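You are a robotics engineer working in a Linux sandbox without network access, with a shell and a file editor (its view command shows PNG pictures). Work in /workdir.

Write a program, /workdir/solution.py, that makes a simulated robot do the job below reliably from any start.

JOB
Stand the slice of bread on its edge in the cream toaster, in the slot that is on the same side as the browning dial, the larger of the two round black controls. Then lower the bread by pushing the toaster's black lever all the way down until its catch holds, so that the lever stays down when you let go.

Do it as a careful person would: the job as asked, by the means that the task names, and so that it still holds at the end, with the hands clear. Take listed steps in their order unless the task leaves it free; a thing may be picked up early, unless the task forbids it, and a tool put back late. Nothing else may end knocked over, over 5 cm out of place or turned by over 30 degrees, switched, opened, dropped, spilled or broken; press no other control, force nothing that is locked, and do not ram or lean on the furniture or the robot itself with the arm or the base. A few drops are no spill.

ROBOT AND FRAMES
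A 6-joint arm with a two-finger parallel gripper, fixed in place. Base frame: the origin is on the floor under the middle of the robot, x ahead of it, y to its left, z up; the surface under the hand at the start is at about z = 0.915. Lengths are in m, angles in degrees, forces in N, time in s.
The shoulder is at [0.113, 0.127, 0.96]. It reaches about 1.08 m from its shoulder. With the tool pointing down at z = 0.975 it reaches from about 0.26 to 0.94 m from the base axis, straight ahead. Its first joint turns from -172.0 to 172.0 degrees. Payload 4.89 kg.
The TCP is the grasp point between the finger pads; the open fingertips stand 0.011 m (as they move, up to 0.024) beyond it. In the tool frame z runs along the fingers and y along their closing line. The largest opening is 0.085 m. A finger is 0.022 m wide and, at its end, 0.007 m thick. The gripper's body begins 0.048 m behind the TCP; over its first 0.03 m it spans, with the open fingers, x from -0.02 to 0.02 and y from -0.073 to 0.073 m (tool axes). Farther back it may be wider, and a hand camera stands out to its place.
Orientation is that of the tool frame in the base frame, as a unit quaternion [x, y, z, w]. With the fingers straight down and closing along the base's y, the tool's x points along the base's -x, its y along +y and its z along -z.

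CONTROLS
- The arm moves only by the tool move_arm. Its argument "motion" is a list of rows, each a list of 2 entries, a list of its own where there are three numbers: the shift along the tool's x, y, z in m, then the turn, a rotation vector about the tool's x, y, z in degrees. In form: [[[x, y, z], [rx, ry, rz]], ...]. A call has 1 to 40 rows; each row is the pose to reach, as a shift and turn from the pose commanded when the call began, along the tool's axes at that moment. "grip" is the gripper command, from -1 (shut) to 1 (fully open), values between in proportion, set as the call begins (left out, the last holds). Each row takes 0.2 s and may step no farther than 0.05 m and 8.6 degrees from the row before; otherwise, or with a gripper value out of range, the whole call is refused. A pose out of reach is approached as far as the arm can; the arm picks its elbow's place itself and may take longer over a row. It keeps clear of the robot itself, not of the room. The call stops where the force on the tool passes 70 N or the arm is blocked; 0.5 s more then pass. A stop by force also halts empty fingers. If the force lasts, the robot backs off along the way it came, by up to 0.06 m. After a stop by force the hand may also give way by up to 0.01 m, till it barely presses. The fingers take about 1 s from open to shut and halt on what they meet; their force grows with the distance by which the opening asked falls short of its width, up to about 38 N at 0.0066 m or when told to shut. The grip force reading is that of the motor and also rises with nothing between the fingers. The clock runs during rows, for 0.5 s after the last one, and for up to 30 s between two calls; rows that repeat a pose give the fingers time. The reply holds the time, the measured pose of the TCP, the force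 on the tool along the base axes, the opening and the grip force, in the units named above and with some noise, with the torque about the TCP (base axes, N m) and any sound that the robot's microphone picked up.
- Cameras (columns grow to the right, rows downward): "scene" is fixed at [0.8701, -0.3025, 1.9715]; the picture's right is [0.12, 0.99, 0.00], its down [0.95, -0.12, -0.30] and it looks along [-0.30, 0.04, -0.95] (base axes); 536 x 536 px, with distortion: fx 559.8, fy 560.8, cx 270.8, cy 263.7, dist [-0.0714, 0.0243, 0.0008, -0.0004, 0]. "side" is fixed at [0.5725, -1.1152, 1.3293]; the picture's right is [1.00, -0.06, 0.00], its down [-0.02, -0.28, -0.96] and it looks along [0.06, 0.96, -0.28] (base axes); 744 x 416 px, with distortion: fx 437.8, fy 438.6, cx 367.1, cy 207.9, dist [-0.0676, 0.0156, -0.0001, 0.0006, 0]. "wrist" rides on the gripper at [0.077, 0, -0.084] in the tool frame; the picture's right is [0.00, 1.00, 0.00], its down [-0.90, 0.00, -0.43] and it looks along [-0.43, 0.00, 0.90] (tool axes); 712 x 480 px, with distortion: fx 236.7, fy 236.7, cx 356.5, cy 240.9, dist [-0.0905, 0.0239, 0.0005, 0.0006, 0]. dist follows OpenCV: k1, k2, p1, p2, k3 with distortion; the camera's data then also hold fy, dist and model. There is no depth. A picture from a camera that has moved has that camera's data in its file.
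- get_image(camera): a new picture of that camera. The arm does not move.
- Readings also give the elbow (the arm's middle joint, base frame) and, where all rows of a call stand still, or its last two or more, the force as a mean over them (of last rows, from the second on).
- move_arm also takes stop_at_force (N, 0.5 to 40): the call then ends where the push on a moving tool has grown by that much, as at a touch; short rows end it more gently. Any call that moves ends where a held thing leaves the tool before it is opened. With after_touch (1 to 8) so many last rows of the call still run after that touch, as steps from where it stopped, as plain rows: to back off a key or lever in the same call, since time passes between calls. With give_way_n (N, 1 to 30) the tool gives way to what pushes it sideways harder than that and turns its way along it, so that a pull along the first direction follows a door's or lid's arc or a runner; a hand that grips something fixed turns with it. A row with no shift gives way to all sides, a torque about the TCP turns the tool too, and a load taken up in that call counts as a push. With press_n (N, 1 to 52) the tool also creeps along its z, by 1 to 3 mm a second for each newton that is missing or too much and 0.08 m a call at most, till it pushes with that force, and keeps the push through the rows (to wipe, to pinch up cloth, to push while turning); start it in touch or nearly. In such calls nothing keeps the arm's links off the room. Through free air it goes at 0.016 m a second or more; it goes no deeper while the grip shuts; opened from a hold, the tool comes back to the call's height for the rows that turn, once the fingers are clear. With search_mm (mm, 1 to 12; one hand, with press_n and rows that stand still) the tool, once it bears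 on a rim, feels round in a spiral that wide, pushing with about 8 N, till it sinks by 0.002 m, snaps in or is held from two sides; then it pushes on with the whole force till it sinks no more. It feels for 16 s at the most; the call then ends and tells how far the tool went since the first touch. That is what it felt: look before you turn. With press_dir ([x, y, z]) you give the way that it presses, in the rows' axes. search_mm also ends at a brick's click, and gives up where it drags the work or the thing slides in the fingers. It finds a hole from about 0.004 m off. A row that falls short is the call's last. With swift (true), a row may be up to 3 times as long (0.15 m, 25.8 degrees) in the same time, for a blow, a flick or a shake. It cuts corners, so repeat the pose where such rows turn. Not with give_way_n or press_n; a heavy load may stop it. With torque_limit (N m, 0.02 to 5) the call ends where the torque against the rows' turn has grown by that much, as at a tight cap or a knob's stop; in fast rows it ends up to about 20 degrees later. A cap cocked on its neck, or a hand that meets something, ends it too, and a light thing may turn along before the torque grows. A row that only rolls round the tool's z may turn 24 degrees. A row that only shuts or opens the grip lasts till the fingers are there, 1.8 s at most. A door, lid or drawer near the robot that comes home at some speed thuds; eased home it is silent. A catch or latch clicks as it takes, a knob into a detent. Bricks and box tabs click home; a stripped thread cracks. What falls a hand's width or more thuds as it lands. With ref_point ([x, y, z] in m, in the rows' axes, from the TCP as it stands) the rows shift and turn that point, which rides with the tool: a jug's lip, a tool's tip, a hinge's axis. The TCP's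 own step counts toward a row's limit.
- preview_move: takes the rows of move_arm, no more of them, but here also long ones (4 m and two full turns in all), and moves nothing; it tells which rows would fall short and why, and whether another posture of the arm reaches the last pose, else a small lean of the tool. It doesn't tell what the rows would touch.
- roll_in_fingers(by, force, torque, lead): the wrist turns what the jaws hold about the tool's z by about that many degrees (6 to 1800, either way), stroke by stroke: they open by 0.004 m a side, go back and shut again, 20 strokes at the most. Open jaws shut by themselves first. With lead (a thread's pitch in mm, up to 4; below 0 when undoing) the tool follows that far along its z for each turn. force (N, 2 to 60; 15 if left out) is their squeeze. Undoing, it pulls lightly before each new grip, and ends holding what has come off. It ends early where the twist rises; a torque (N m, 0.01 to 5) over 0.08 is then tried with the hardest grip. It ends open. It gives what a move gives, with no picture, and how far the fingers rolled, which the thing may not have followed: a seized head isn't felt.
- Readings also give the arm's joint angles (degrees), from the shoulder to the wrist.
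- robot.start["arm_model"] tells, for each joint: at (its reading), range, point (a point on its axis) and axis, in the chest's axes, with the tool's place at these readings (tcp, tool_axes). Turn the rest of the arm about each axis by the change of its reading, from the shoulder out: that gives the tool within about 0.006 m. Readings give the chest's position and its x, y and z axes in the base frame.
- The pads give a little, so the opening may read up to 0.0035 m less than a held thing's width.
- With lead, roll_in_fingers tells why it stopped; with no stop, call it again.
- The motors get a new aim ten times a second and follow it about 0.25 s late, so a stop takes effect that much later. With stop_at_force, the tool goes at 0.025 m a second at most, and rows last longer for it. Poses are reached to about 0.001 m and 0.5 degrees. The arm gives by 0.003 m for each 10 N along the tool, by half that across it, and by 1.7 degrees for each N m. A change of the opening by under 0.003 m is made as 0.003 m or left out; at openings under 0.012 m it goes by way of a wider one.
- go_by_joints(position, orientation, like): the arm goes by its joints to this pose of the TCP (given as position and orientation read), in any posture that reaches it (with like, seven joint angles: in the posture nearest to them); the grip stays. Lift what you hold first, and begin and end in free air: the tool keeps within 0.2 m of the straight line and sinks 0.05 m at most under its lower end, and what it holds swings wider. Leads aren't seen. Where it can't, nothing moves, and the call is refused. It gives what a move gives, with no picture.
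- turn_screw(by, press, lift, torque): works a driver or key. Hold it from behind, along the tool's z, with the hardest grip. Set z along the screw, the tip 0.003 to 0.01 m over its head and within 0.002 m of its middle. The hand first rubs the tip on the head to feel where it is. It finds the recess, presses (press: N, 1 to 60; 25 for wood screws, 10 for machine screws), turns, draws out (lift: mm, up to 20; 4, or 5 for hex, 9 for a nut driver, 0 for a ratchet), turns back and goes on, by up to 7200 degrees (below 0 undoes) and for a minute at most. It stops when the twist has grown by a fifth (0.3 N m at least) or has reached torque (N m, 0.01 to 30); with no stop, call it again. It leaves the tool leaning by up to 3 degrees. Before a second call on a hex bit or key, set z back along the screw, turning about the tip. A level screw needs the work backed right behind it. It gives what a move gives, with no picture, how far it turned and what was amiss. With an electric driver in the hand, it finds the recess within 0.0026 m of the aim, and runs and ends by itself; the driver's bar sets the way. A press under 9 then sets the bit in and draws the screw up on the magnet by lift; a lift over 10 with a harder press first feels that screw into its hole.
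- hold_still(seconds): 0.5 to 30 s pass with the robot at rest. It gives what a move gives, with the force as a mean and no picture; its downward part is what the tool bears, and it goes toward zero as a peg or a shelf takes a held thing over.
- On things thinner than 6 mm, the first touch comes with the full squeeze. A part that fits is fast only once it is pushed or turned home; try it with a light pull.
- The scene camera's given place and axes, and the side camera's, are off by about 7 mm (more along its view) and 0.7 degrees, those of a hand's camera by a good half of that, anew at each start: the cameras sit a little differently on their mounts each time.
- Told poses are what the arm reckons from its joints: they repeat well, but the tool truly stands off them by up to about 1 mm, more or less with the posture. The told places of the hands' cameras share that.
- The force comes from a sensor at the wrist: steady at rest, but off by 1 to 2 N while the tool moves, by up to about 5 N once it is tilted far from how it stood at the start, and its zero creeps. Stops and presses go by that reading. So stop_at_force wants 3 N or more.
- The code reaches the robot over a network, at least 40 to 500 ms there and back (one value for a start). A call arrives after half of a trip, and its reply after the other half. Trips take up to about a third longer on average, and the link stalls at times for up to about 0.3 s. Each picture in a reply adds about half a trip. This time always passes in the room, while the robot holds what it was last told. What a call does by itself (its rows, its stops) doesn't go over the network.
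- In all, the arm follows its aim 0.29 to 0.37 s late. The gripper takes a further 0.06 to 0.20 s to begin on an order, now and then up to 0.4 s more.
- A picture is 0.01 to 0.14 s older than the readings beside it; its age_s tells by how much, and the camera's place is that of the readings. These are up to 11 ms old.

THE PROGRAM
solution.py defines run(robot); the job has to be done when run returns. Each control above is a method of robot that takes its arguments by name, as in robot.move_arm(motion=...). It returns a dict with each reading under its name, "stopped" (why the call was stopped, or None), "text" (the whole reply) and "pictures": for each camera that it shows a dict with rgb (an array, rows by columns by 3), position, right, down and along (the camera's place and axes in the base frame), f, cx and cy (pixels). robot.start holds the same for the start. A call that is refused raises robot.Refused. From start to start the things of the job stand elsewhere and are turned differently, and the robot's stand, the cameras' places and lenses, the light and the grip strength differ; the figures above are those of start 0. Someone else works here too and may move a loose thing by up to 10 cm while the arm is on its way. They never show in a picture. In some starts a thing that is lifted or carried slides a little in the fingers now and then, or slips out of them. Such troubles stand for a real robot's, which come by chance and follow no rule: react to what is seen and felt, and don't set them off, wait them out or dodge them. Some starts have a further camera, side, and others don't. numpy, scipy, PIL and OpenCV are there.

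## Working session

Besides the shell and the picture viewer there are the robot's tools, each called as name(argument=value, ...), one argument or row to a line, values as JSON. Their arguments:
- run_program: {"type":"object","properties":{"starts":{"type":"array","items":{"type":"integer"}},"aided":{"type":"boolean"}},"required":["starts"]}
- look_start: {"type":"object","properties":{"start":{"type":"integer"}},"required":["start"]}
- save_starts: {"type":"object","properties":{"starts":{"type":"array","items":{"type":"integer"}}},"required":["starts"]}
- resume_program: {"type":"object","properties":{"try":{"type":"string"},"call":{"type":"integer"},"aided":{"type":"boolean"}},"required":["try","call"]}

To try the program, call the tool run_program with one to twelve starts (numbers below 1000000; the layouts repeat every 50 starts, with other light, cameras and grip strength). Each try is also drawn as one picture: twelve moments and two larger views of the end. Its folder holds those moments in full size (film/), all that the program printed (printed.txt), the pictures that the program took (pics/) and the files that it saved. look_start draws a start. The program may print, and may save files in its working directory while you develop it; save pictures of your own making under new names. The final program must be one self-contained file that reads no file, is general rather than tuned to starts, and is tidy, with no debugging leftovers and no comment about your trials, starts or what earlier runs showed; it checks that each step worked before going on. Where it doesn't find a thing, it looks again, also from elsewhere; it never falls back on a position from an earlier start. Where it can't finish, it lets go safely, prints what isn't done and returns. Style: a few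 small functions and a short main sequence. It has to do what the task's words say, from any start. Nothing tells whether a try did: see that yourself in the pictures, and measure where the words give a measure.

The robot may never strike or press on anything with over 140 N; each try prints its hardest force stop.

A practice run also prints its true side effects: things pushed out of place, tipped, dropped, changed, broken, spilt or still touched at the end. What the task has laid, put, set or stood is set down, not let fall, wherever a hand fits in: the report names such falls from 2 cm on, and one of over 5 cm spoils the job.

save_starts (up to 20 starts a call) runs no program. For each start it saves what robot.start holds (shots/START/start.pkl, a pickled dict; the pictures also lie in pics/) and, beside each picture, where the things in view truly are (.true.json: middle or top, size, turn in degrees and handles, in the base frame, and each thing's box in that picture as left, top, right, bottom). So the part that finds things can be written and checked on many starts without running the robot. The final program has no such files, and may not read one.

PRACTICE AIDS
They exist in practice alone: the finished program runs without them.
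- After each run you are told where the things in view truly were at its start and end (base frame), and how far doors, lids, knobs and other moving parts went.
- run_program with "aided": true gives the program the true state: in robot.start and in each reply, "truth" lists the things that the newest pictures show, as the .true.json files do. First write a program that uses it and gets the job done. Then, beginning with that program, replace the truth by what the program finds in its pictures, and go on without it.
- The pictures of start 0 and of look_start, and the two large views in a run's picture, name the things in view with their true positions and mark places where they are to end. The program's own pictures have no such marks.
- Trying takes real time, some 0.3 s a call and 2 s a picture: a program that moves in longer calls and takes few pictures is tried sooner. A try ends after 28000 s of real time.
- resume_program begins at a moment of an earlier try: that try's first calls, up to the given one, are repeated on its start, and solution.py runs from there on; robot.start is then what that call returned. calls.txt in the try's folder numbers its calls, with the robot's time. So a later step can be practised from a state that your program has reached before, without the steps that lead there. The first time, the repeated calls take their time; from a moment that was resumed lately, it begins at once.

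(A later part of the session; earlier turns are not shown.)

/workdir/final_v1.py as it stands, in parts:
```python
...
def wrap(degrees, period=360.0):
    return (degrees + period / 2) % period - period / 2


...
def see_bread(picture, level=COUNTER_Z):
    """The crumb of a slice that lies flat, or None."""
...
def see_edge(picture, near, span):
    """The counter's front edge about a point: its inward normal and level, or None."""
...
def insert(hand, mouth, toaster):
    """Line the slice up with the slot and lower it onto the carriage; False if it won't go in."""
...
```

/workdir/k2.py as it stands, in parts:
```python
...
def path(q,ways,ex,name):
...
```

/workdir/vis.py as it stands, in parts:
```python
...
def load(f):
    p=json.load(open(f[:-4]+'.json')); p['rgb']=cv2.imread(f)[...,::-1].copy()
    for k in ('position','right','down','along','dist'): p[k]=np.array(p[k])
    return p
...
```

run_program(
  starts=[30,31,32,33,34,35,36,37,38,39],
)

```text
start 30: the program ran to its end; ended at 125 s after 66 calls; force stops 0; side effects: none; picture: runs/024_start30/film.png
truly, at the start (base frame, m): slice of bread middle [0.638, -0.589, 0.922]; right toaster slot top [0.867, -0.338, 1.035], turned 0.0 degrees; toaster lever middle [0.836, -0.31, 1.041], slid to -0.0 (shut 0.0, open 0.076)
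truly, at the end (base frame, m): slice of bread middle [0.869, -0.332, 1.009]; toaster lever middle [0.836, -0.31, 0.966], slid to 0.0754 (shut 0.0, open 0.076); toaster browning dial middle [0.727, -0.34, 0.953], turned to 100.0 degrees (shut 0.0, open 250.0); toaster cancel button middle [0.73, -0.28, 0.953], slid to -0.0 (shut 0.0, open 0.002); kitchen scale tare button middle [0.726, -0.173, 0.934], slid to -0.0 (shut 0.0, open 0.002); toaster middle [0.867, -0.31, 1.01], turned -90.0 degrees; kitchen scale middle [0.81, -0.115, 0.924], turned -88.0 degrees; left top drawer middle [0.703, -0.071, 0.79], slid to 0.0 (shut 0.0, open 0.48)
truly, parts that move: toaster lever slides from 0 (shut) to 76 (open) mm: -0 at the start, -0 to 75.7 on the way, 75.4 at the end; toaster cancel button slides from 0 (shut) to 2 (open) mm: -0 at the start, -0 to -0 on the way, -0 at the end; toaster browning dial turns from 0 (shut) to 250 (open) degrees: 100 at the start, 100 to 100 on the way, 100 at the end; kitchen scale tare button slides from 0 (shut) to 2 (open) mm: -0 at the start, -0 to -0 on the way, -0 at the end; dial turns from 0 (shut) to 355 (open) degrees: 0 at the start, 0 to 0 on the way, 0 at the end; left top drawer slides from 0 (shut) to 480 (open) mm: 0 at the start, 0 to 0 on the way, 0 at the end; kettle switch turns from 0 (shut) to 14 (open) degrees: 0 at the start, 0 to 0 on the way, 0 at the end; dishwasher door turns from 0 (shut) to 89 (open) degrees: -0 at the start, -0 to -0 on the way, -0 at the end
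Done: the bread stands in the dial-side slot and the lever is latched.

start 31: the program ran to its end; ended at 126 s after 65 calls; force stops 0; side effects: none; picture: runs/024_start31/film.png
truly, at the start (base frame, m): slice of bread middle [0.717, -0.456, 0.922]; right toaster slot top [0.917, -0.238, 1.035], turned 0.0 degrees; toaster lever middle [0.886, -0.21, 1.041], slid to -0.0 (shut 0.0, open 0.076)
truly, at the end (base frame, m): slice of bread middle [0.922, -0.232, 1.009]; toaster lever middle [0.886, -0.21, 0.966], slid to 0.0754 (shut 0.0, open 0.076); toaster browning dial middle [0.777, -0.24, 0.953], turned to 100.0 degrees (shut 0.0, open 250.0); toaster cancel button middle [0.78, -0.18, 0.953], slid to -0.0 (shut 0.0, open 0.002); kitchen scale tare button middle [0.776, -0.073, 0.934], slid to -0.0 (shut 0.0, open 0.002); toaster middle [0.917, -0.21, 1.01], turned -90.0 degrees; kitchen scale middle [0.86, -0.015, 0.924], turned -88.0 degrees
truly, parts that move: toaster lever slides from 0 (shut) to 76 (open) mm: -0 at the start, -0 to 75.7 on the way, 75.4 at the end; toaster cancel button slides from 0 (shut) to 2 (open) mm: -0 at the start, -0 to -0 on the way, -0 at the end; toaster browning dial turns from 0 (shut) to 250 (open) degrees: 100 at the start, 100 to 100 on the way, 100 at the end; kitchen scale tare button slides from 0 (shut) to 2 (open) mm: -0 at the start, -0 to -0 on the way, -0 at the end; dial turns from 0 (shut) to 355 (open) degrees: 0 at the start, 0 to 0 on the way, 0 at the end; kettle switch turns from 0 (shut) to 14 (open) degrees: 0 at the start, 0 to 0 on the way, 0 at the end; cracker box flap turns from 0 (shut) to 190 (open) degrees: -0 at the start, -0 to -0 on the way, -0 at the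 end; dishwasher heat dry button slides from 0 (shut) to 2 (open) mm: -0 at the start, -0 to -0 on the way, -0 at the end
Done: the bread stands in the dial-side slot and the lever is latched.

start 32: the program ran to its end; ended at 55 s after 31 calls; force stops 0; side effects: toaster lever was not taken as far as it goes; picture: runs/024_start32/film.png
truly, at the start (base frame, m): slice of bread middle [0.701, -0.548, 0.922]; right toaster slot top [0.917, -0.288, 1.035], turned 0.0 degrees; toaster lever middle [0.886, -0.26, 1.041], slid to -0.0 (shut 0.0, open 0.076)
truly, at the end (base frame, m): slice of bread middle [0.606, -0.587, 0.922]; right toaster slot top [0.917, -0.288, 1.035], turned 0.0 degrees; toaster lever middle [0.886, -0.26, 1.041], slid to -0.0 (shut 0.0, open 0.076); toaster browning dial middle [0.776, -0.29, 0.953], turned to 100.0 degrees (shut 0.0, open 250.0); toaster middle [0.917, -0.26, 1.01], turned -90.0 degrees
truly, parts that move: toaster lever slides from 0 (shut) to 76 (open) mm: -0 at the start, -0 to -0 on the way, -0 at the end; toaster browning dial turns from 0 (shut) to 250 (open) degrees: 100 at the start, 100 to 100 on the way, 100 at the end; kitchen scale tare button slides from 0 (shut) to 2 (open) mm: -0 at the start, -0 to -0 on the way, -0 at the end; dial turns from 0 (shut) to 355 (open) degrees: 0 at the start, 0 to 0 on the way, 0 at the end; kettle lid turns from 0 (shut) to 82 (open) degrees: -0 at the start, -0 to -0 on the way, -0 at the end; toaster cancel button slides from 0 (shut) to 2 (open) mm: -0 at the start, -0 to -0 on the way, -0 at the end; kettle switch turns from 0 (shut) to 14 (open) degrees: 0 at the start, 0 to 0 on the way, 0 at the end; left top drawer slides from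 0 (shut) to 480 (open) mm: 0 at the start, 0 to 0 on the way, 0 at the end
Not done: the bread is not in its slot and the lever is not down (the arm did not get to its aim (None)).

start 33: the program ran to its end; ended at 106 s after 66 calls; force stops 0; side effects: none; picture: runs/024_start33/film.png
truly, at the start (base frame, m): slice of bread middle [0.636, -0.51, 0.922]; right toaster slot top [0.917, -0.238, 1.035], turned 0.0 degrees; toaster lever middle [0.886, -0.21, 1.041], slid to -0.0 (shut 0.0, open 0.076)
truly, at the end (base frame, m): slice of bread middle [0.919, -0.232, 1.009]; toaster lever middle [0.886, -0.21, 0.966], slid to 0.0754 (shut 0.0, open 0.076); toaster browning dial middle [0.777, -0.24, 0.953], turned to 100.0 degrees (shut 0.0, open 250.0); toaster cancel button middle [0.78, -0.18, 0.953], slid to -0.0 (shut 0.0, open 0.002); kitchen scale tare button middle [0.776, -0.073, 0.934], slid to -0.0 (shut 0.0, open 0.002); toaster middle [0.917, -0.21, 1.01], turned -90.0 degrees; kitchen scale middle [0.86, -0.015, 0.924], turned -88.0 degrees; left top drawer middle [0.753, 0.029, 0.79], slid to 0.0 (shut 0.0, open 0.48)
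truly, parts that move: toaster lever slides from 0 (shut) to 76 (open) mm: -0 at the start, -0 to 75.7 on the way, 75.4 at the end; toaster cancel button slides from 0 (shut) to 2 (open) mm: -0 at the start, -0 to -0 on the way, -0 at the end; toaster browning dial turns from 0 (shut) to 250 (open) degrees: 100 at the start, 100 to 100 on the way, 100 at the end; kitchen scale tare button slides from 0 (shut) to 2 (open) mm: -0 at the start, -0 to -0 on the way, -0 at the end; dial turns from 0 (shut) to 355 (open) degrees: 0 at the start, 0 to 0 on the way, 0 at the end; kettle lid turns from 0 (shut) to 82 (open) degrees: -0 at the start, -0 to -0 on the way, -0 at the end; left top drawer slides from 0 (shut) to 480 (open) mm: 0 at the start, 0 to 0 on the way, 0 at the end; kettle switch turns from 0 (shut) to 14 (open) degrees: 0 at the start, 0 to 0 on the way, 0 at the end
Done: the bread stands in the dial-side slot and the lever is latched.

start 34: the program ran to its end; ended at 122 s after 65 calls; force stops 0; side effects: none; picture: runs/024_start34/film.png
truly, at the start (base frame, m): slice of bread middle [0.54, -0.383, 0.922]; right toaster slot top [0.817, -0.288, 1.035], turned 0.0 degrees; toaster lever middle [0.786, -0.26, 1.041], slid to -0.0 (shut 0.0, open 0.076); toaster cancel button middle [0.68, -0.23, 0.953], slid to -0.0 (shut 0.0, open 0.002); toaster browning dial middle [0.677, -0.29, 0.953], turned to 100.0 degrees (shut 0.0, open 250.0); kitchen scale tare button middle [0.676, -0.123, 0.934], slid to -0.0 (shut 0.0, open 0.002)
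truly, at the end (base frame, m): slice of bread middle [0.817, -0.284, 1.014]; toaster lever middle [0.786, -0.26, 0.966], slid to 0.0754 (shut 0.0, open 0.076); toaster browning dial middle [0.677, -0.29, 0.953], turned to 100.0 degrees (shut 0.0, open 250.0); toaster cancel button middle [0.68, -0.23, 0.953], slid to -0.0 (shut 0.0, open 0.002); kitchen scale tare button middle [0.676, -0.123, 0.934], slid to -0.0 (shut 0.0, open 0.002); toaster middle [0.817, -0.26, 1.01], turned -90.0 degrees; kitchen scale middle [0.76, -0.065, 0.924], turned -88.0 degrees
truly, parts that move: toaster lever slides from 0 (shut) to 76 (open) mm: -0 at the start, -0 to 75.7 on the way, 75.4 at the end; toaster cancel button slides from 0 (shut) to 2 (open) mm: -0 at the start, -0 to -0 on the way, -0 at the end; toaster browning dial turns from 0 (shut) to 250 (open) degrees: 100 at the start, 100 to 100 on the way, 100 at the end; kitchen scale tare button slides from 0 (shut) to 2 (open) mm: -0 at the start, -0 to -0 on the way, -0 at the end; dial turns from 0 (shut) to 355 (open) degrees: 0 at the start, 0 to 0 on the way, 0 at the end; kettle switch turns from 0 (shut) to 14 (open) degrees: 0 at the start, 0 to 0 on the way, 0 at the end; dishwasher door turns from 0 (shut) to 89 (open) degrees: -0 at the start, -0 to -0 on the way, -0 at the end; dishwasher heat dry button slides from 0 (shut) to 2 (open) mm: -0 at the start, -0 to -0 on the way, -0 at the end
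Done: the bread stands in the dial-side slot and the lever is latched.

start 35: the program ran to its end; ended at 113 s after 65 calls; force stops 0; side effects: none; picture: runs/024_start35/film.png
truly, at the start (base frame, m): slice of bread middle [0.694, -0.485, 0.922]; right toaster slot top [0.867, -0.338, 1.035], turned 0.0 degrees; toaster lever middle [0.836, -0.31, 1.041], slid to -0.0 (shut 0.0, open 0.076)
truly, at the end (base frame, m): slice of bread middle [0.866, -0.334, 1.014]; toaster lever middle [0.836, -0.31, 0.966], slid to 0.0754 (shut 0.0, open 0.076); toaster browning dial middle [0.726, -0.34, 0.953], turned to 100.0 degrees (shut 0.0, open 250.0); toaster cancel button middle [0.73, -0.28, 0.953], slid to -0.0 (shut 0.0, open 0.002); kitchen scale tare button middle [0.726, -0.173, 0.934], slid to -0.0 (shut 0.0, open 0.002); toaster middle [0.867, -0.31, 1.01], turned -90.0 degrees; kitchen scale middle [0.81, -0.115, 0.924], turned -88.0 degrees
truly, parts that move: toaster lever slides from 0 (shut) to 76 (open) mm: -0 at the start, -0 to 75.7 on the way, 75.4 at the end; toaster browning dial turns from 0 (shut) to 250 (open) degrees: 100 at the start, 100 to 100 on the way, 100 at the end; kitchen scale tare button slides from 0 (shut) to 2 (open) mm: -0 at the start, -0 to -0 on the way, -0 at the end; dial turns from 0 (shut) to 355 (open) degrees: 0 at the start, 0 to 0 on the way, 0 at the end; toaster cancel button slides from 0 (shut) to 2 (open) mm: -0 at the start, -0 to -0 on the way, -0 at the end; kettle switch turns from 0 (shut) to 14 (open) degrees: 0 at the start, 0 to 0 on the way, 0 at the end; dishwasher heat dry button slides from 0 (shut) to 2 (open) mm: -0 at the start, -0 to -0 on the way, -0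 at the end; dishwasher normal button slides from 0 (shut) to 2 (open) mm: -0 at the start, -0 to -0 on the way, -0 at the end
Done: the bread stands in the dial-side slot and the lever is latched.

start 36: the program ran to its end; ended at 161 s after 83 calls; force stops 0; side effects: none; picture: runs/024_start36/film.png
truly, at the start (base frame, m): slice of bread middle [0.687, -0.388, 0.922]; right toaster slot top [0.917, -0.288, 1.035], turned 0.0 degrees; toaster lever middle [0.886, -0.26, 1.041], slid to -0.0 (shut 0.0, open 0.076)
truly, at the end (base frame, m): slice of bread middle [0.91, -0.283, 1.009]; toaster lever middle [0.886, -0.26, 0.966], slid to 0.0754 (shut 0.0, open 0.076); toaster browning dial middle [0.776, -0.29, 0.953], turned to 100.0 degrees (shut 0.0, open 250.0); toaster cancel button middle [0.78, -0.23, 0.953], slid to -0.0 (shut 0.0, open 0.002); kitchen scale tare button middle [0.776, -0.123, 0.934], slid to -0.0 (shut 0.0, open 0.002); toaster middle [0.917, -0.26, 1.01], turned -90.0 degrees; kitchen scale middle [0.86, -0.065, 0.924], turned -88.0 degrees
truly, parts that move: toaster lever slides from 0 (shut) to 76 (open) mm: -0 at the start, -0 to 75.8 on the way, 75.4 at the end; toaster browning dial turns from 0 (shut) to 250 (open) degrees: 100 at the start, 100 to 100 on the way, 100 at the end; kitchen scale tare button slides from 0 (shut) to 2 (open) mm: -0 at the start, -0 to -0 on the way, -0 at the end; dial turns from 0 (shut) to 355 (open) degrees: 0 at the start, 0 to 0 on the way, 0 at the end; kettle lid turns from 0 (shut) to 82 (open) degrees: -0 at the start, -0 to -0 on the way, -0 at the end; toaster cancel button slides from 0 (shut) to 2 (open) mm: -0 at the start, -0 to -0 on the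 way, -0 at the end; kettle switch turns from 0 (shut) to 14 (open) degrees: 0 at the start, 0 to 0 on the way, 0 at the end; dishwasher heat dry button slides from 0 (shut) to 2 (open) mm: -0 at the start, -0 to -0 on the way, -0 at the end
Done: the bread stands in the dial-side slot and the lever is latched.

start 37: the program ran to its end; ended at 115 s after 65 calls; force stops 0; side effects: none; picture: runs/024_start37/film.png
truly, at the start (base frame, m): slice of bread middle [0.613, -0.433, 0.922]; right toaster slot top [0.917, -0.238, 1.035], turned 0.0 degrees; toaster lever middle [0.886, -0.21, 1.041], slid to -0.0 (shut 0.0, open 0.076)
truly, at the end (base frame, m): slice of bread middle [0.915, -0.237, 1.015]; toaster lever middle [0.886, -0.21, 0.966], slid to 0.0754 (shut 0.0, open 0.076); toaster browning dial middle [0.777, -0.24, 0.953], turned to 100.0 degrees (shut 0.0, open 250.0); toaster cancel button middle [0.78, -0.18, 0.953], slid to -0.0 (shut 0.0, open 0.002); kitchen scale tare button middle [0.776, -0.073, 0.934], slid to -0.0 (shut 0.0, open 0.002); toaster middle [0.917, -0.21, 1.01], turned -90.0 degrees; kitchen scale middle [0.86, -0.015, 0.924], turned -88.0 degrees
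truly, parts that move: toaster lever slides from 0 (shut) to 76 (open) mm: -0 at the start, -0 to 75.7 on the way, 75.4 at the end; toaster browning dial turns from 0 (shut) to 250 (open) degrees: 100 at the start, 100 to 100 on the way, 100 at the end; kitchen scale tare button slides from 0 (shut) to 2 (open) mm: -0 at the start, -0 to -0 on the way, -0 at the end; dial turns from 0 (shut) to 355 (open) degrees: 0 at the start, 0 to 0 on the way, 0 at the end; toaster cancel button slides from 0 (shut) to 2 (open) mm: -0 at the start, -0 to -0 on the way, -0 at the end; kettle switch turns from 0 (shut) to 14 (open) degrees: 0 at the start, 0 to 0 on the way, 0 at the end; cracker box flap turns from 0 (shut) to 190 (open) degrees: -0 at the start, -0 to -0 on the way, -0 at the end; dishwasher heat dry button slides from 0 (shut) to 2 (open) mm: -0 at the start, -0 to -0 on the way, -0 at the end
Done: the bread stands in the dial-side slot and the lever is latched.

start 38: the program ran to its end; ended at 125 s after 72 calls; force stops 0; side effects: none; picture: runs/024_start38/film.png
truly, at the start (base frame, m): slice of bread middle [0.622, -0.319, 0.922]; right toaster slot top [0.867, -0.238, 1.035], turned 0.0 degrees; toaster lever middle [0.836, -0.21, 1.041], slid to -0.0 (shut 0.0, open 0.076)
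truly, at the end (base frame, m): slice of bread middle [0.869, -0.244, 1.009]; right toaster slot top [0.867, -0.238, 0.96], turned 0.0 degrees; toaster lever middle [0.836, -0.21, 0.966], slid to 0.0754 (shut 0.0, open 0.076); toaster browning dial middle [0.726, -0.24, 0.953], turned to 100.0 degrees (shut 0.0, open 250.0); toaster cancel button middle [0.73, -0.18, 0.953], slid to -0.0 (shut 0.0, open 0.002); kitchen scale tare button middle [0.726, -0.073, 0.934], slid to -0.0 (shut 0.0, open 0.002); toaster middle [0.867, -0.21, 1.01], turned -90.0 degrees; kitchen scale middle [0.81, -0.015, 0.924], turned -88.0 degrees; left top drawer middle [0.703, 0.029, 0.79], slid to 0.0 (shut 0.0, open 0.48)
truly, parts that move: toaster lever slides from 0 (shut) to 76 (open) mm: -0 at the start, -0 to 75.7 on the way, 75.4 at the end; toaster browning dial turns from 0 (shut) to 250 (open) degrees: 100 at the start, 100 to 100 on the way, 100 at the end; kitchen scale tare button slides from 0 (shut) to 2 (open) mm: -0 at the start, -0 to -0 on the way, -0 at the end; dial turns from 0 (shut) to 355 (open) degrees: 0 at the start, 0 to 0 on the way, 0 at the end; toaster cancel button slides from 0 (shut) to 2 (open) mm: -0 at the start, -0 to -0 on the way, -0 at the end; left top drawer slides from 0 (shut) to 480 (open) mm: 0 at the start, 0 to 0 on the way, 0 at the end; kettle switch turns from 0 (shut) to 14 (open) degrees: 0 at the start, 0 to 0 on the way, 0 at the end; cracker box flap turns from 0 (shut) to 190 (open) degrees: -0 at the start, -0 to -0 on the way, -0 at the end
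Done: the bread stands in the dial-side slot and the lever is latched.

start 39: the program ran to its end; ended at 117 s after 65 calls; force stops 0; side effects: none; picture: runs/024_start39/film.png
truly, at the start (base frame, m): slice of bread middle [0.591, -0.355, 0.922]; right toaster slot top [0.867, -0.238, 1.035], turned 0.0 degrees; toaster lever middle [0.836, -0.21, 1.041], slid to -0.0 (shut 0.0, open 0.076)
truly, at the end (base frame, m): slice of bread middle [0.871, -0.233, 1.009]; toaster lever middle [0.836, -0.21, 0.966], slid to 0.0754 (shut 0.0, open 0.076); toaster browning dial middle [0.726, -0.24, 0.953], turned to 100.0 degrees (shut 0.0, open 250.0); toaster cancel button middle [0.73, -0.18, 0.953], slid to -0.0 (shut 0.0, open 0.002); kitchen scale tare button middle [0.726, -0.073, 0.934], slid to -0.0 (shut 0.0, open 0.002); toaster middle [0.867, -0.21, 1.01], turned -90.0 degrees; kitchen scale middle [0.81, -0.015, 0.924], turned -88.0 degrees; left top drawer middle [0.703, 0.029, 0.79], slid to 0.0 (shut 0.0, open 0.48)
truly, parts that move: toaster lever slides from 0 (shut) to 76 (open) mm: -0 at the start, -0 to 75.7 on the way, 75.4 at the end; toaster cancel button slides from 0 (shut) to 2 (open) mm: -0 at the start, -0 to -0 on the way, -0 at the end; toaster browning dial turns from 0 (shut) to 250 (open) degrees: 100 at the start, 100 to 100 on the way, 100 at the end; kitchen scale tare button slides from 0 (shut) to 2 (open) mm: -0 at the start, -0 to -0 on the way, -0 at the end; dial turns from 0 (shut) to 355 (open) degrees: 0 at the start, 0 to 0 on the way, 0 at the end; kettle lid turns from 0 (shut) to 82 (open) degrees: -0 at the start, -0 to -0 on the way, -0 at the end; kettle switch turns from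 0 (shut) to 14 (open) degrees: 0 at the start, 0 to 0 on the way, 0 at the end; left top drawer slides from 0 (shut) to 480 (open) mm: 0 at the start, 0 to 0 on the way, 0 at the end
Done: the bread stands in the dial-side slot and the lever is latched.
```

```bash
cd /workdir && cat runs/024_start32/calls.txt | cut -c1-260; ls runs/024_start32/pics runs/024_start32/film
```

```text
1 0.3 s get_image
2 4.6 s move_arm
3 5.2 s get_image
4 9.4 s move_arm
5 9.9 s get_image
6 13.9 s move_arm
7 14.3 s get_image
8 20.7 s move_arm
9 22.8 s move_arm
10 23.2 s get_image
11 23.9 s get_image
12 27.3 s move_arm
13 27.7 s get_image
14 28.4 s get_image
15 30.8 s move_arm
16 31.3 s get_image
17 32.0 s preview_move
18 32.5 s preview_move
19 35.0 s move_arm
20 35.4 s get_image
21 38.0 s move_arm
22 38.5 s get_image
23 43.0 s move_arm
24 44.8 s move_arm
25 47.3 s move_arm
26 47.7 s get_image
27 48.6 s preview_move
28 50.7 s move_arm
29 52.0 s move_arm
30 53.4 s move_arm
31 54.8 s move_arm
runs/024_start32/film:
00_0s.png
01_0s.png
02_9s.png
03_21s.png
04_24s.png
05_28s.png
06_28s.png
07_35s.png
08_43s.png
09_49s.png
10_55s.png
11_55s.png

runs/024_start32/pics:
000_scene.json
000_scene.png
000_side.json
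000_side.png
000_wrist.json
000_wrist.png
001_scene.json
001_scene.png
003_wrist.json
003_wrist.png
006_wrist.json
006_wrist.png
008_wrist.json
008_wrist.png
012_wrist.json
012_wrist.png
013_scene.json
013_scene.png
015_wrist.json
015_wrist.png
016_scene.json
016_scene.png
018_wrist.json
018_wrist.png
023_wrist.json
023_wrist.png
025_wrist.json
025_wrist.png
030_wrist.json
030_wrist.png
```

View /workdir/runs/024_start32/film.png

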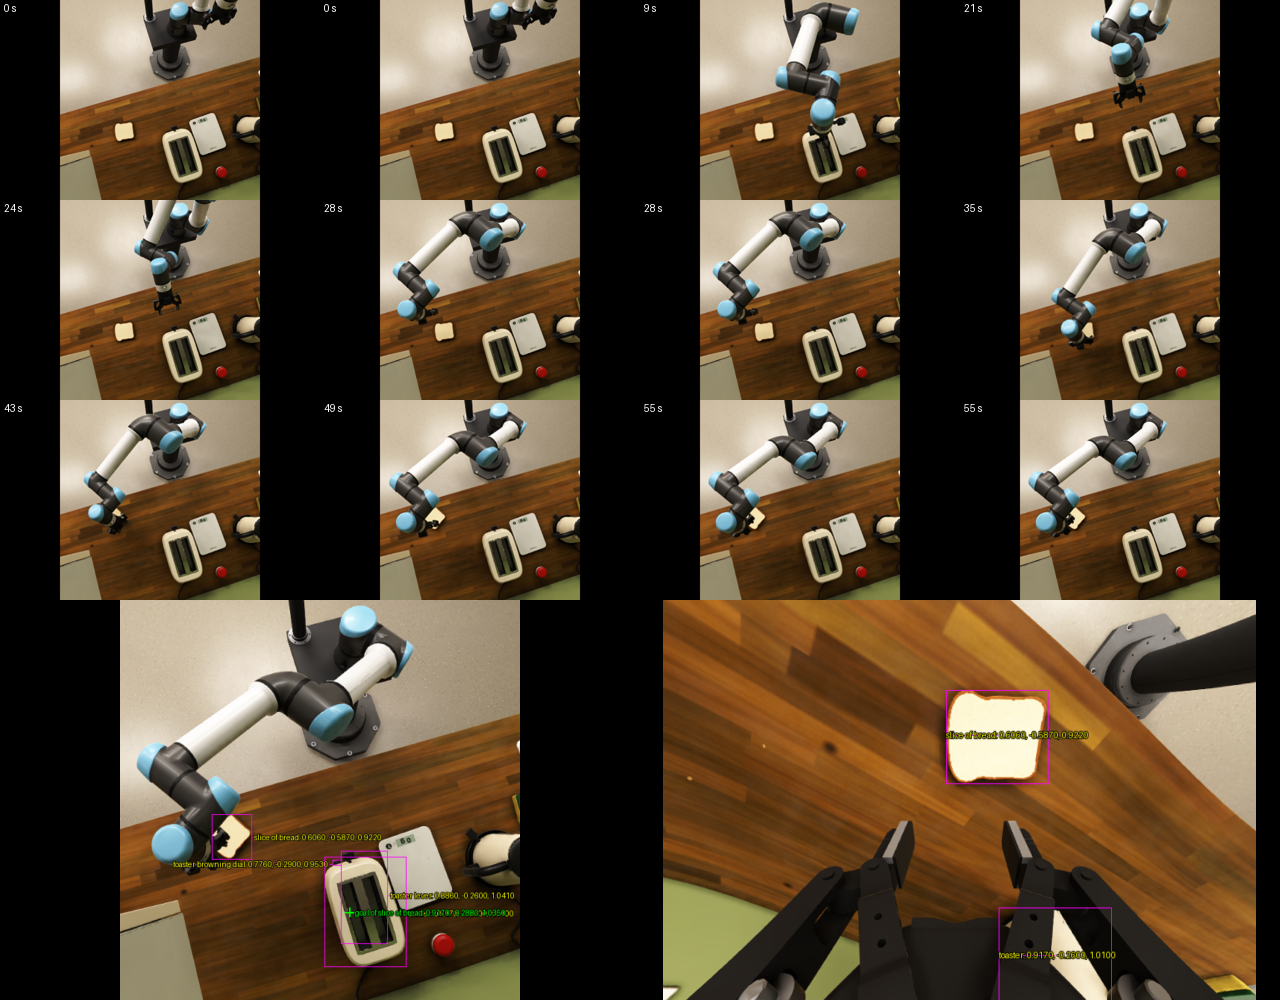

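```bash
cd /workdir && cat build.sh final.sh src/dbg.py; grep -n "DEBUG\|FINAL" src/*.py | cut -c1-220; sh build.sh
```

```text
cd /workdir; cat src/[a-f]_*.py src/dbg.py > solution.py; cp solution.py sol.py; python3 -c "import sol"
cd /workdir; cat src/[a-f]_*.py | grep -v "# DEBUG" | sed 's/#FINAL //' | python3 -c "
import sys,re
s=sys.stdin.read(); s=re.sub(r'\n{4,}','\n\n\n',s); sys.stdout.write(s.rstrip()+'\n')" > solution.py; cp solution.py /tmp/solx.py; cd /tmp; python3 -c "import solx"

_log = open("log.txt", "w")  # DEBUG
def dbg(*a):  # DEBUG
    print(*a, file=_log, flush=True)  # DEBUG
def dbg_move(h, path):  # DEBUG
    r = h.reading  # DEBUG
    dbg("mv t=%.1f" % r["t"], h.position, "err", path and ((h.position - path[-1][0]) * 1000).round(1), "F", r["contact_force"], "gap", r["finger_gap"], r["gripper_force"], r["stopped"] or "", {k: v for k, v in r.items() if "sound" in k or "hear" in k} or "")  # DEBUG
def dbg_truth(reply):  # DEBUG
    for t in reply.get("truth") or []:  # DEBUG
        if "bread" in t["name"]: dbg("   TRUE", t["centre"], t.get("top_z"), t.get("corners"))  # DEBUG
np.set_printoptions(suppress=True, linewidth=200)  # DEBUG
def dbg_val(name, v):  # DEBUG
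    dbg(name, round(float(v), 3)); return v  # DEBUG
src/b_see.py:143:    dbg("CONTROLS", [p and (p.centre.round(3), p.size.round(3)) for p in (left, right, lever)])  # DEBUG
src/c_hand.py:40:        dbg("PREVIEW", reply["text"][:100])  # DEBUG
src/c_hand.py:57:            dbg_move(self, path)  # DEBUG
src/c_hand.py:72:        dbg_move(self, None)  # DEBUG
src/c_hand.py:76:        return dbg_val("squeeze", (self.reading["gripper_force"] + self.robot.hold_still(seconds=0.5)["gripper_force"]) / 2)  # DEBUG
src/c_hand.py:77:        #FINAL return (self.reading["gripper_force"] + self.robot.hold_still(seconds=0.5)["gripper_force"]) / 2
src/c_hand.py:81:        dbg_truth(reply)  # DEBUG
src/d_find.py:28:    dbg("FIT", fit.x.round(4), np.abs(fit.fun).max().round(1))  # DEBUG
src/d_find.py:59:            dbg("HANDLE", controls)  # DEBUG
src/d_find.py:94:            dbg("SEEN", bread.centre.round(4), round(wrap(bread.yaw, 90), 1), bread.size.round(4))  # DEBUG
src/dbg.py:2:_log = open("log.txt", "w")  # DEBUG
src/dbg.py:3:def dbg(*a):  # DEBUG
src/dbg.py:4:    print(*a, file=_log, flush=True)  # DEBUG
src/dbg.py:5:def dbg_move(h, path):  # DEBUG
src/dbg.py:6:    r = h.reading  # DEBUG
src/dbg.py:7:    dbg("mv t=%.1f" % r["t"], h.position, "err", path and ((h.position - path[-1][0]) * 1000).round(1), "F", r["contact_force"], "gap", r["finger_gap"], r["gripper_force"], r["stopped"] or "", {k: v for k, v
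src/dbg.py:8:def dbg_truth(reply):  # DEBUG
src/dbg.py:9:    for t in reply.get("truth") or []:  # DEBUG
src/dbg.py:10:        if "bread" in t["name"]: dbg("   TRUE", t["centre"], t.get("top_z"), t.get("corners"))  # DEBUG
src/dbg.py:11:np.set_printoptions(suppress=True, linewidth=200)  # DEBUG
src/dbg.py:12:def dbg_val(name, v):  # DEBUG
src/dbg.py:13:    dbg(name, round(float(v), 3)); return v  # DEBUG
src/e_push.py:9:    dbg("THERE", wood, crumb)  # DEBUG
src/f_job.py:80:        if entered and dbg_val("off %.4f moved" % off, np.linalg.norm(lower_corner(hand)[1] - corner)) < 8:  # DEBUG
src/f_job.py:81:        #FINAL if entered and np.linalg.norm(lower_corner(hand)[1] - corner) < 8:
src/f_job.py:127:    dbg("RIDGE", np.ptp(along), np.ptp(aside), aside.mean())  # DEBUG
```

run_program(
  starts=[32],
  aided=true,
)

```text
start 32: the program ran to its end; ended at 136 s after 66 calls; force stops 0; side effects: none; picture: runs/025_start32/film.png
truly, at the start (base frame, m): slice of bread middle [0.701, -0.548, 0.922]; right toaster slot top [0.917, -0.288, 1.035], turned 0.0 degrees; toaster lever middle [0.886, -0.26, 1.041], slid to -0.0 (shut 0.0, open 0.076)
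truly, at the end (base frame, m): slice of bread middle [0.909, -0.282, 1.009]; right toaster slot top [0.917, -0.288, 0.96], turned 0.0 degrees; toaster lever middle [0.886, -0.26, 0.966], slid to 0.0754 (shut 0.0, open 0.076); toaster browning dial middle [0.776, -0.29, 0.953], turned to 100.0 degrees (shut 0.0, open 250.0); toaster cancel button middle [0.78, -0.23, 0.953], slid to -0.0 (shut 0.0, open 0.002); kitchen scale tare button middle [0.776, -0.123, 0.934], slid to -0.0 (shut 0.0, open 0.002); toaster middle [0.917, -0.26, 1.01], turned -90.0 degrees; kitchen scale middle [0.86, -0.065, 0.924], turned -88.0 degrees; left top drawer middle [0.753, -0.021, 0.79], slid to 0.0 (shut 0.0, open 0.48)
truly, parts that move: toaster lever slides from 0 (shut) to 76 (open) mm: -0 at the start, -0 to 75.7 on the way, 75.4 at the end; toaster browning dial turns from 0 (shut) to 250 (open) degrees: 100 at the start, 100 to 100 on the way, 100 at the end; kitchen scale tare button slides from 0 (shut) to 2 (open) mm: -0 at the start, -0 to -0 on the way, -0 at the end; dial turns from 0 (shut) to 355 (open) degrees: 0 at the start, 0 to 0 on the way, 0 at the end; kettle lid turns from 0 (shut) to 82 (open) degrees: -0 at the start, -0 to -0 on the way, -0 at the end; toaster cancel button slides from 0 (shut) to 2 (open) mm: -0 at the start, -0 to -0 on the way, -0 at the end; kettle switch turns from 0 (shut) to 14 (open) degrees: 0 at the start, 0 to 0 on the way, 0 at the end; left top drawer slides from 0 (shut) to 480 (open) mm: 0 at the start, 0 to 0 on the way, 0 at the end
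Done: the bread stands in the dial-side slot and the lever is latched.
```

```bash
cd /workdir && cut -c1-200 runs/025_start32/log.txt | sed -n 1,50p
```

```text
   TRUE [0.701, -0.548, 0.922] 0.928 [[0.751, -0.501, 0.926], [0.662, -0.491, 0.925], [0.645, -0.586, 0.925], [0.741, -0.603, 0.922]]
mv t=4.6 [ 0.8417 -0.2492  1.2027] err [0.4 0.3 0.7] F [-0.5, -0.2, -0.8] gap 0.0852 0.0  
   TRUE [0.701, -0.548, 0.922] 0.928 [[0.751, -0.501, 0.926], [0.662, -0.491, 0.925], [0.645, -0.586, 0.925], [0.741, -0.603, 0.922]]
mv t=9.3 [ 0.8014 -0.2499  1.2265] err [ 0.1 -0.2 -0.5] F [0.4, 0.2, -0.2] gap 0.0852 0.1  
   TRUE [0.701, -0.548, 0.922] 0.928 [[0.751, -0.501, 0.926], [0.662, -0.491, 0.925], [0.645, -0.586, 0.925], [0.741, -0.603, 0.922]]
mv t=13.8 [ 0.8011 -0.2496  1.1976] err [-0.2  0.1  0.6] F [-0.2, -0.5, -1.1] gap 0.0852 0.1  
   TRUE [0.701, -0.548, 0.922] 0.928 [[0.751, -0.501, 0.926], [0.662, -0.491, 0.925], [0.645, -0.586, 0.925], [0.741, -0.603, 0.922]]
mv t=20.7 [ 0.6514 -0.2498  1.1968] err [ 0.1  0.3 -0.2] F [0.3, -0.9, -1.0] gap 0.0852 0.1  
FIT [ 0.9135 -0.2601  1.1066 -0.0759  0.1802  0.104   0.0021  0.0025 -0.0032  0.0101  0.0032 -0.0021] 5.8
mv t=22.8 [ 0.6729 -0.2596  1.0666] err [-0.6  0.2 -0. ] F [0.1, -0.8, -1.0] gap 0.0852 0.0  
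   TRUE [0.701, -0.548, 0.922] 0.928 [[0.751, -0.501, 0.926], [0.662, -0.491, 0.925], [0.645, -0.586, 0.925], [0.741, -0.603, 0.922]]
CONTROLS [(array([ 0.779, -0.231,  0.953]), array([0.015, 0.014])), (array([ 0.778, -0.29 ,  0.951]), array([0.029, 0.024])), (array([ 0.779, -0.26 ,  1.047]), array([0.09 , 0.037]))]
HANDLE namespace(handle=array([ 0.7595295 , -0.26028292,  1.06885632]), dial_side=-1)
   TRUE [0.701, -0.548, 0.922] 0.928 [[0.751, -0.501, 0.926], [0.662, -0.491, 0.925], [0.645, -0.586, 0.925], [0.741, -0.603, 0.922]]
mv t=27.3 [ 0.5964 -0.6002  1.0343] err [ 0.4 -0.2 -0.7] F [0.3, 0.3, -0.1] gap 0.0852 0.0  
   TRUE [0.701, -0.548, 0.922] 0.928 [[0.751, -0.501, 0.926], [0.662, -0.491, 0.925], [0.645, -0.586, 0.925], [0.741, -0.603, 0.922]]
   TRUE [0.701, -0.548, 0.922] 0.928 [[0.751, -0.501, 0.926], [0.662, -0.491, 0.925], [0.645, -0.586, 0.925], [0.741, -0.603, 0.922]]
mv t=30.7 [ 0.6648 -0.5409  1.0949] err [ 0.5 -0.2  0.7] F [0.0, -0.6, -1.0] gap 0.0852 0.1  
   TRUE [0.701, -0.548, 0.922] 0.928 [[0.751, -0.501, 0.926], [0.662, -0.491, 0.925], [0.645, -0.586, 0.925], [0.741, -0.603, 0.922]]
SEEN [ 0.6997 -0.549   0.928 ] -8.1 [0.1079 0.1038]
PREVIEW would fall short: row 1, 2 (row 1: joint 3 at its end (1 is at the shoulder); short by 0.037 m and 3
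PREVIEW every row is in reach
mv t=35.0 [ 0.7739 -0.5594  0.9583] err [ 0.   0.3 -0.2] F [0.1, -0.7, -0.5] gap 0.0603 0.0  
   TRUE [0.701, -0.548, 0.922] 0.928 [[0.751, -0.501, 0.926], [0.662, -0.491, 0.925], [0.645, -0.586, 0.925], [0.741, -0.603, 0.922]]
THERE 0 52298
mv t=38.0 [ 0.774  -0.5593  0.941 ] err [0.1 0.4 0.5] F [0.0, -0.3, 0.1] gap 0.0603 0.0  
   TRUE [0.701, -0.548, 0.922] 0.928 [[0.751, -0.501, 0.926], [0.662, -0.491, 0.925], [0.645, -0.586, 0.925], [0.741, -0.603, 0.922]]
THERE 0 70336
mv t=43.0 [ 0.6708 -0.5495  0.9395] err [-0.1 -1.  -1. ] F [-0.3, -0.7, -0.4] gap 0.0603 0.0  
mv t=44.7 [ 0.6715 -0.5488  0.9903] err [0.7 0.7 0.8] F [-0.4, -0.3, -1.2] gap 0.0603 0.0  
mv t=47.3 [ 0.6641 -0.6006  1.0645] err [-0.2 -0.6 -0.2] F [-0.2, 0.2, -0.8] gap 0.0852 0.0  
   TRUE [0.609, -0.586, 0.922] 0.928 [[0.675, -0.603, 0.922], [0.618, -0.518, 0.917], [0.543, -0.566, 0.925], [0.589, -0.651, 0.925]]
SEEN [ 0.6092 -0.5866  0.928 ] 31.0 [0.1079 0.1027]
PREVIEW every row is in reach
mv t=51.7 [ 0.6755 -0.5458  0.9564] err [-0.2  0.8  0.4] F [-0.1, -0.1, 0.2] gap 0.0603 0.0  
   TRUE [0.609, -0.586, 0.922] 0.928 [[0.675, -0.603, 0.922], [0.618, -0.518, 0.917], [0.543, -0.566, 0.925], [0.589, -0.651, 0.925]]
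THERE 0 37088
mv t=54.9 [ 0.6752 -0.5465  0.9378] err [-0.5  0.1 -0.2] F [-0.1, -0.2, 0.5] gap 0.0603 0.1  
   TRUE [0.609, -0.586, 0.922] 0.928 [[0.675, -0.603, 0.922], [0.618, -0.518, 0.917], [0.543, -0.566, 0.925], [0.589, -0.651, 0.925]]
THERE 0 51200
mv t=59.8 [ 0.5807 -0.5968  0.9375] err [ 0.7 -0.9 -0.5] F [-0.2, -0.1, -0.3] gap 0.0603 0.1  
mv t=61.6 [ 0.5805 -0.5965  0.9884] err [-0.2  0.3  0.9] F [-0.3, -0.5, -0.7] gap 0.0603 0.2  
mv t=63.4 [ 0.5726 -0.5867  1.0582] err [ 0.3 -0.1  0.2] F [-0.2, -0.1, -0.8] gap 0.0852 0.1  
   TRUE [0.504, -0.595, 0.921] 0.928 [[0.551, -0.643, 0.922], [0.547, -0.541, 0.917], [0.457, -0.544, 0.923], [0.453, -0.64, 0.922]]
SEEN [ 0.5034 -0.5954  0.928 ] 0.4 [0.1073 0.1025]
mv t=70.5 [ 0.4052 -0.5878  0.9714] err [-0.7  0.1 -0.1] F [1.3, -0.1, 0.3] gap 0.0504 0.1  
   TRUE [0.504, -0.595, 0.921] 0.928 [[0.551, -0.643, 0.922], [0.547, -0.541, 0.917], [0.457, -0.544, 0.923], [0.453, -0.64, 0.922]]
THERE 0 4776
mv t=72.9 [ 0.4064 -0.5871  0.921 ] err [ 0.5  0.8 -0.5] F [1.1, -0.3, 0.4] gap 0.0504 0.0  
mv t=76.0 [ 0.451  -0.5887  0.9212] err [ 0.1 -0.8 -0.3] F [1.0, 0.1, 0.1] gap 0.0504 0.1  
```

```bash
cd /workdir && cat vis.py exp.sh; cat > /tmp/t32.py <<'E'
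import sys; sys.path.insert(0,'/workdir')
import importlib.util, numpy as np, json
spec=importlib.util.spec_from_file_location('s','/workdir/final_v1.py'); s=importlib.util.module_from_spec(spec); spec.loader.exec_module(s)
from vis import load
d='/workdir/runs/024_start32/pics/'
for n in ('018','030'):
    p=load(d+n+'_wrist.png'); b=s.see_bread(p); print(p['position'], b.centre, s.wrap(b.yaw,90))
p=load(d+'015_wrist.png'); e=s.see_edge(p,np.array([0.48,-0.6,0.915]),0.06); print(e)
E
cd /tmp && python3 t32.py
```

```text
import pickle,json,numpy as np,cv2
np.set_printoptions(precision=4,suppress=True,linewidth=200)
def K(p): return np.array([[p['f'],0,p['cx']],[0,p.get('fy',p['f']),p['cy']],[0,0,1.]])
def A(p): return np.array([p['right'],p['down'],p['along']])
def rays(p,px):
    u=cv2.undistortPointsIter(np.array(px,float).reshape(-1,1,2),K(p),np.array(p['dist']),None,None,(3,50,1e-9)).reshape(-1,2)
    return np.c_[u,np.ones(len(u))]@A(p)
def onplane(p,px,z,ax=2):
    r=rays(p,px); o=np.array(p['position']); return o+r*((z-o[ax])/r[:,ax])[:,None]
def proj(p,P):
    q=(np.array(P,float)-p['position'])@A(p).T
    x=q[...,0]/q[...,2];y=q[...,1]/q[...,2];k1,k2,p1,p2,k3=p['dist'];r=x*x+y*y;g=1+k1*r+k2*r*r
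    return np.stack([p['f']*(x*g+2*p1*x*y+p2*(r+2*x*x))+p['cx'],p['fy']*(y*g+p1*(r+2*y*y)+2*p2*x*y)+p['cy']],-1)
def ortho(p,c,half,z,res):
    g=np.arange(-half,half,res); X,Y=np.meshgrid(c[0]+g,c[1]+g,indexing='ij')
    m=proj(p,np.stack([X,Y,X*0+z],-1)).astype(np.float32)
    return cv2.remap(p['rgb'],m[...,0],m[...,1],cv2.INTER_LINEAR)
def load(f):
    p=json.load(open(f[:-4]+'.json')); p['rgb']=cv2.imread(f)[...,::-1].copy()
    for k in ('position','right','down','along','dist'): p[k]=np.array(p[k])
    return p
def tri(obs):
    M=np.zeros((3,3));b=np.zeros(3)
    for p,px in obs:
        r=rays(p,[px])[0];r/=np.linalg.norm(r);N=np.eye(3)-np.outer(r,r);M+=N;b+=N@p['position']
    return np.linalg.solve(M,b)
cd /workdir; cat src/[a-f]_*.py src/dbg.py $1 > solution.py; cp solution.py /tmp/solx.py; cd /tmp; python3 -c "import solx"
[ 0.5693 -0.5409  1.1577] [ 0.6945 -0.55    0.928 ] -8.065696716308594
[ 0.583  -0.6046  1.1454] [ 0.603  -0.5898  0.928 ] 32.54673767089844
namespace(normal=array([1.    , 0.0018, 0.    ]), level=np.float64(0.48098550222272396))
```

```bash
cd /workdir && ls; ls shots | tr '\n' ' '; for f in kin.py ik.py; do [ -f $f ] && cat $f; done; python3 -c "
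import pickle
s=pickle.load(open('shots/0/start.pkl','rb')); print(s.keys()); print(s['arm_model'])"; grep -h "PREVIEW would" runs/*/log.txt | cut -c1-110 | sed 's/[0-9.]\+ m.*//' | sort | uniq -c | sort -rn | head
```

```text
build.sh
ed.py
exp.sh
final.sh
final_v1.py
k1.py
k2.py
k3.py
kin.py
lib0.py
log.txt
m1.png
m2.png
mkfault.py
montage.py
pics
runs
see.py
shots
sol.py
solution.py
src
start0
summ.py
t1.py
v1.py
vis.py
0 1 10 11 12 13 14 15 16 17 18 19 2 20 21 22 23 24 25 26 27 28 29 3 4 5 6 7 8 9 import pickle,numpy as np
from scipy.spatial.transform import Rotation as Rot, Slerp
np.set_printoptions(precision=3,suppress=True,linewidth=200)
d=pickle.load(open('/workdir/shots/0/start.pkl','rb'))
M=d['arm_model']; IDX=[0,1,3,4,5,6]
AT=np.array(M['at'])[IDX]; PT=np.array(M['point'])[IDX]+[0,0,0.96]; AX=np.array(M['axis'])[IDX]; RG=np.array(M['range'])[IDX]
AX/=np.linalg.norm(AX,axis=1)[:,None]
T0=np.array(M['tcp'])+[0,0,0.96]; R0=Rot.from_matrix(np.array(M['tool_axes']).T).as_matrix()
def fk(q,full=False):
    R=np.eye(3); t=np.zeros(3); pts=[];axs=[]
    for i in range(6):
        pts.append(R@PT[i]+t); axs.append(R@AX[i])
        r=Rot.from_rotvec(AX[i]*np.radians(q[i]-AT[i])).as_matrix()
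        t=t+R@(PT[i]-r@PT[i]); R=R@r
    if full: return R@T0+t,R@R0,np.array(pts),np.array(axs)
    return R@T0+t,R@R0
def ik(p,R,q):
    q=np.array(q,float)
    for it in range(60):
        P,Q,pts,axs=fk(q,True)
        e=np.r_[p-P,0.3*Rot.from_matrix(R@Q.T).as_rotvec()]
        if np.linalg.norm(e)<1e-5: break
        J=np.r_[np.cross(axs,P-pts).T,0.3*axs.T]
        dq=np.degrees(J.T@np.linalg.solve(J@J.T+1e-5*np.eye(6),e))
        q=np.clip(q+dq/max(1,abs(dq).max()/10),RG[:,0],RG[:,1])
    return q,np.linalg.norm(e)
def follow(q,p,R,n=20,verbose=False):
    p0,Rs=fk(q); s=Slerp([0,1],Rot.from_matrix([Rs,R])); worst=0;step=0
    for u in np.linspace(0,1,n+1)[1:]:
        q2,e=ik(p0+(np.array(p)-p0)*u,s(u).as_matrix(),q); worst=max(worst,e); step=max(step,abs(q2-q).max()); q=q2
        if verbose: print('    ',q.round(0),round(e,4))
    return q,round(worst,4),round(step,1)
def frame(z,x):
    z=np.array(z,float);z/=np.linalg.norm(z);x=np.array(x,float);x-=z*(x@z);x/=np.linalg.norm(x)
    return np.c_[x,np.cross(z,x),z]
dict_keys(['stopped', 'text', 't', 'position', 'orientation', 'contact_force', 'torque', 'finger_gap', 'gripper_force', 'joint angles', 'elbow', 'chest position', 'chest axes', 'pictures', 'arm_model'])
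{'at': [-22.69, -21.09, 0.0, 85.3, 64.17, 89.88, -22.4], 'range': [[-170.0, 170.0], [-95.0, 112.0], [0.0, 0.0], [2.0, 164.0], [-66.0, 273.0], [-170.0, 170.0], [-175.0, 175.0]], 'point': [[0.06, 0.0, 0.0], [0.1132, 0.1273, 0.0], [0.1132, 0.1273, 0.0], [-0.0784, 0.0654, 0.3965], [0.2473, -0.0707, 0.5671], [0.2963, 0.0465, 0.5671], [0.3885, 0.0081, 0.467]], 'axis': [[0.0, 0.0, 1.0], [0.3857, 0.9226, 0.0], [0.0, 0.0, 0.0], [0.3857, 0.9226, 0.0], [-0.3857, -0.9226, 0.0], [-0.9226, 0.3857, 0.0007], [0.0002, 0.0022, -1.0]], 'slides': [False, False, False, False, False, False, False], 'tcp': [0.3886, 0.0084, 0.325], 'tool_axes': [[-1.0, 0.005, -0.0002], [0.005, 1.0, 0.0022], [0.0002, 0.0022, -1.0]]}
      3 PREVIEW would fall short: row 1, 2, 3, 4 (row 1: joint 3 at its end (1 is at the shoulder); short by 
      2 PREVIEW would fall short: row 1 (row 1: joint 3 at its end (1 is at the shoulder); short by 
      1 PREVIEW would fall short: row 1, 2, 3, 4, 5, 6, 7, 8, 9, 10, 11 (row 1: joint 3 at its end (1 is at the shou
      1 PREVIEW would fall short: row 1, 2, 3, 4, 5, 6, 7, 8 (row 1: joint 3 at its end (1 is at the shoulder); shor
      1 PREVIEW would fall short: row 1, 2, 3 (row 1: joint 3 at its end (1 is at the shoulder); short by 
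      1 PREVIEW would fall short: row 1, 2 (row 1: joint 3 at its end (1 is at the shoulder); short by 
```

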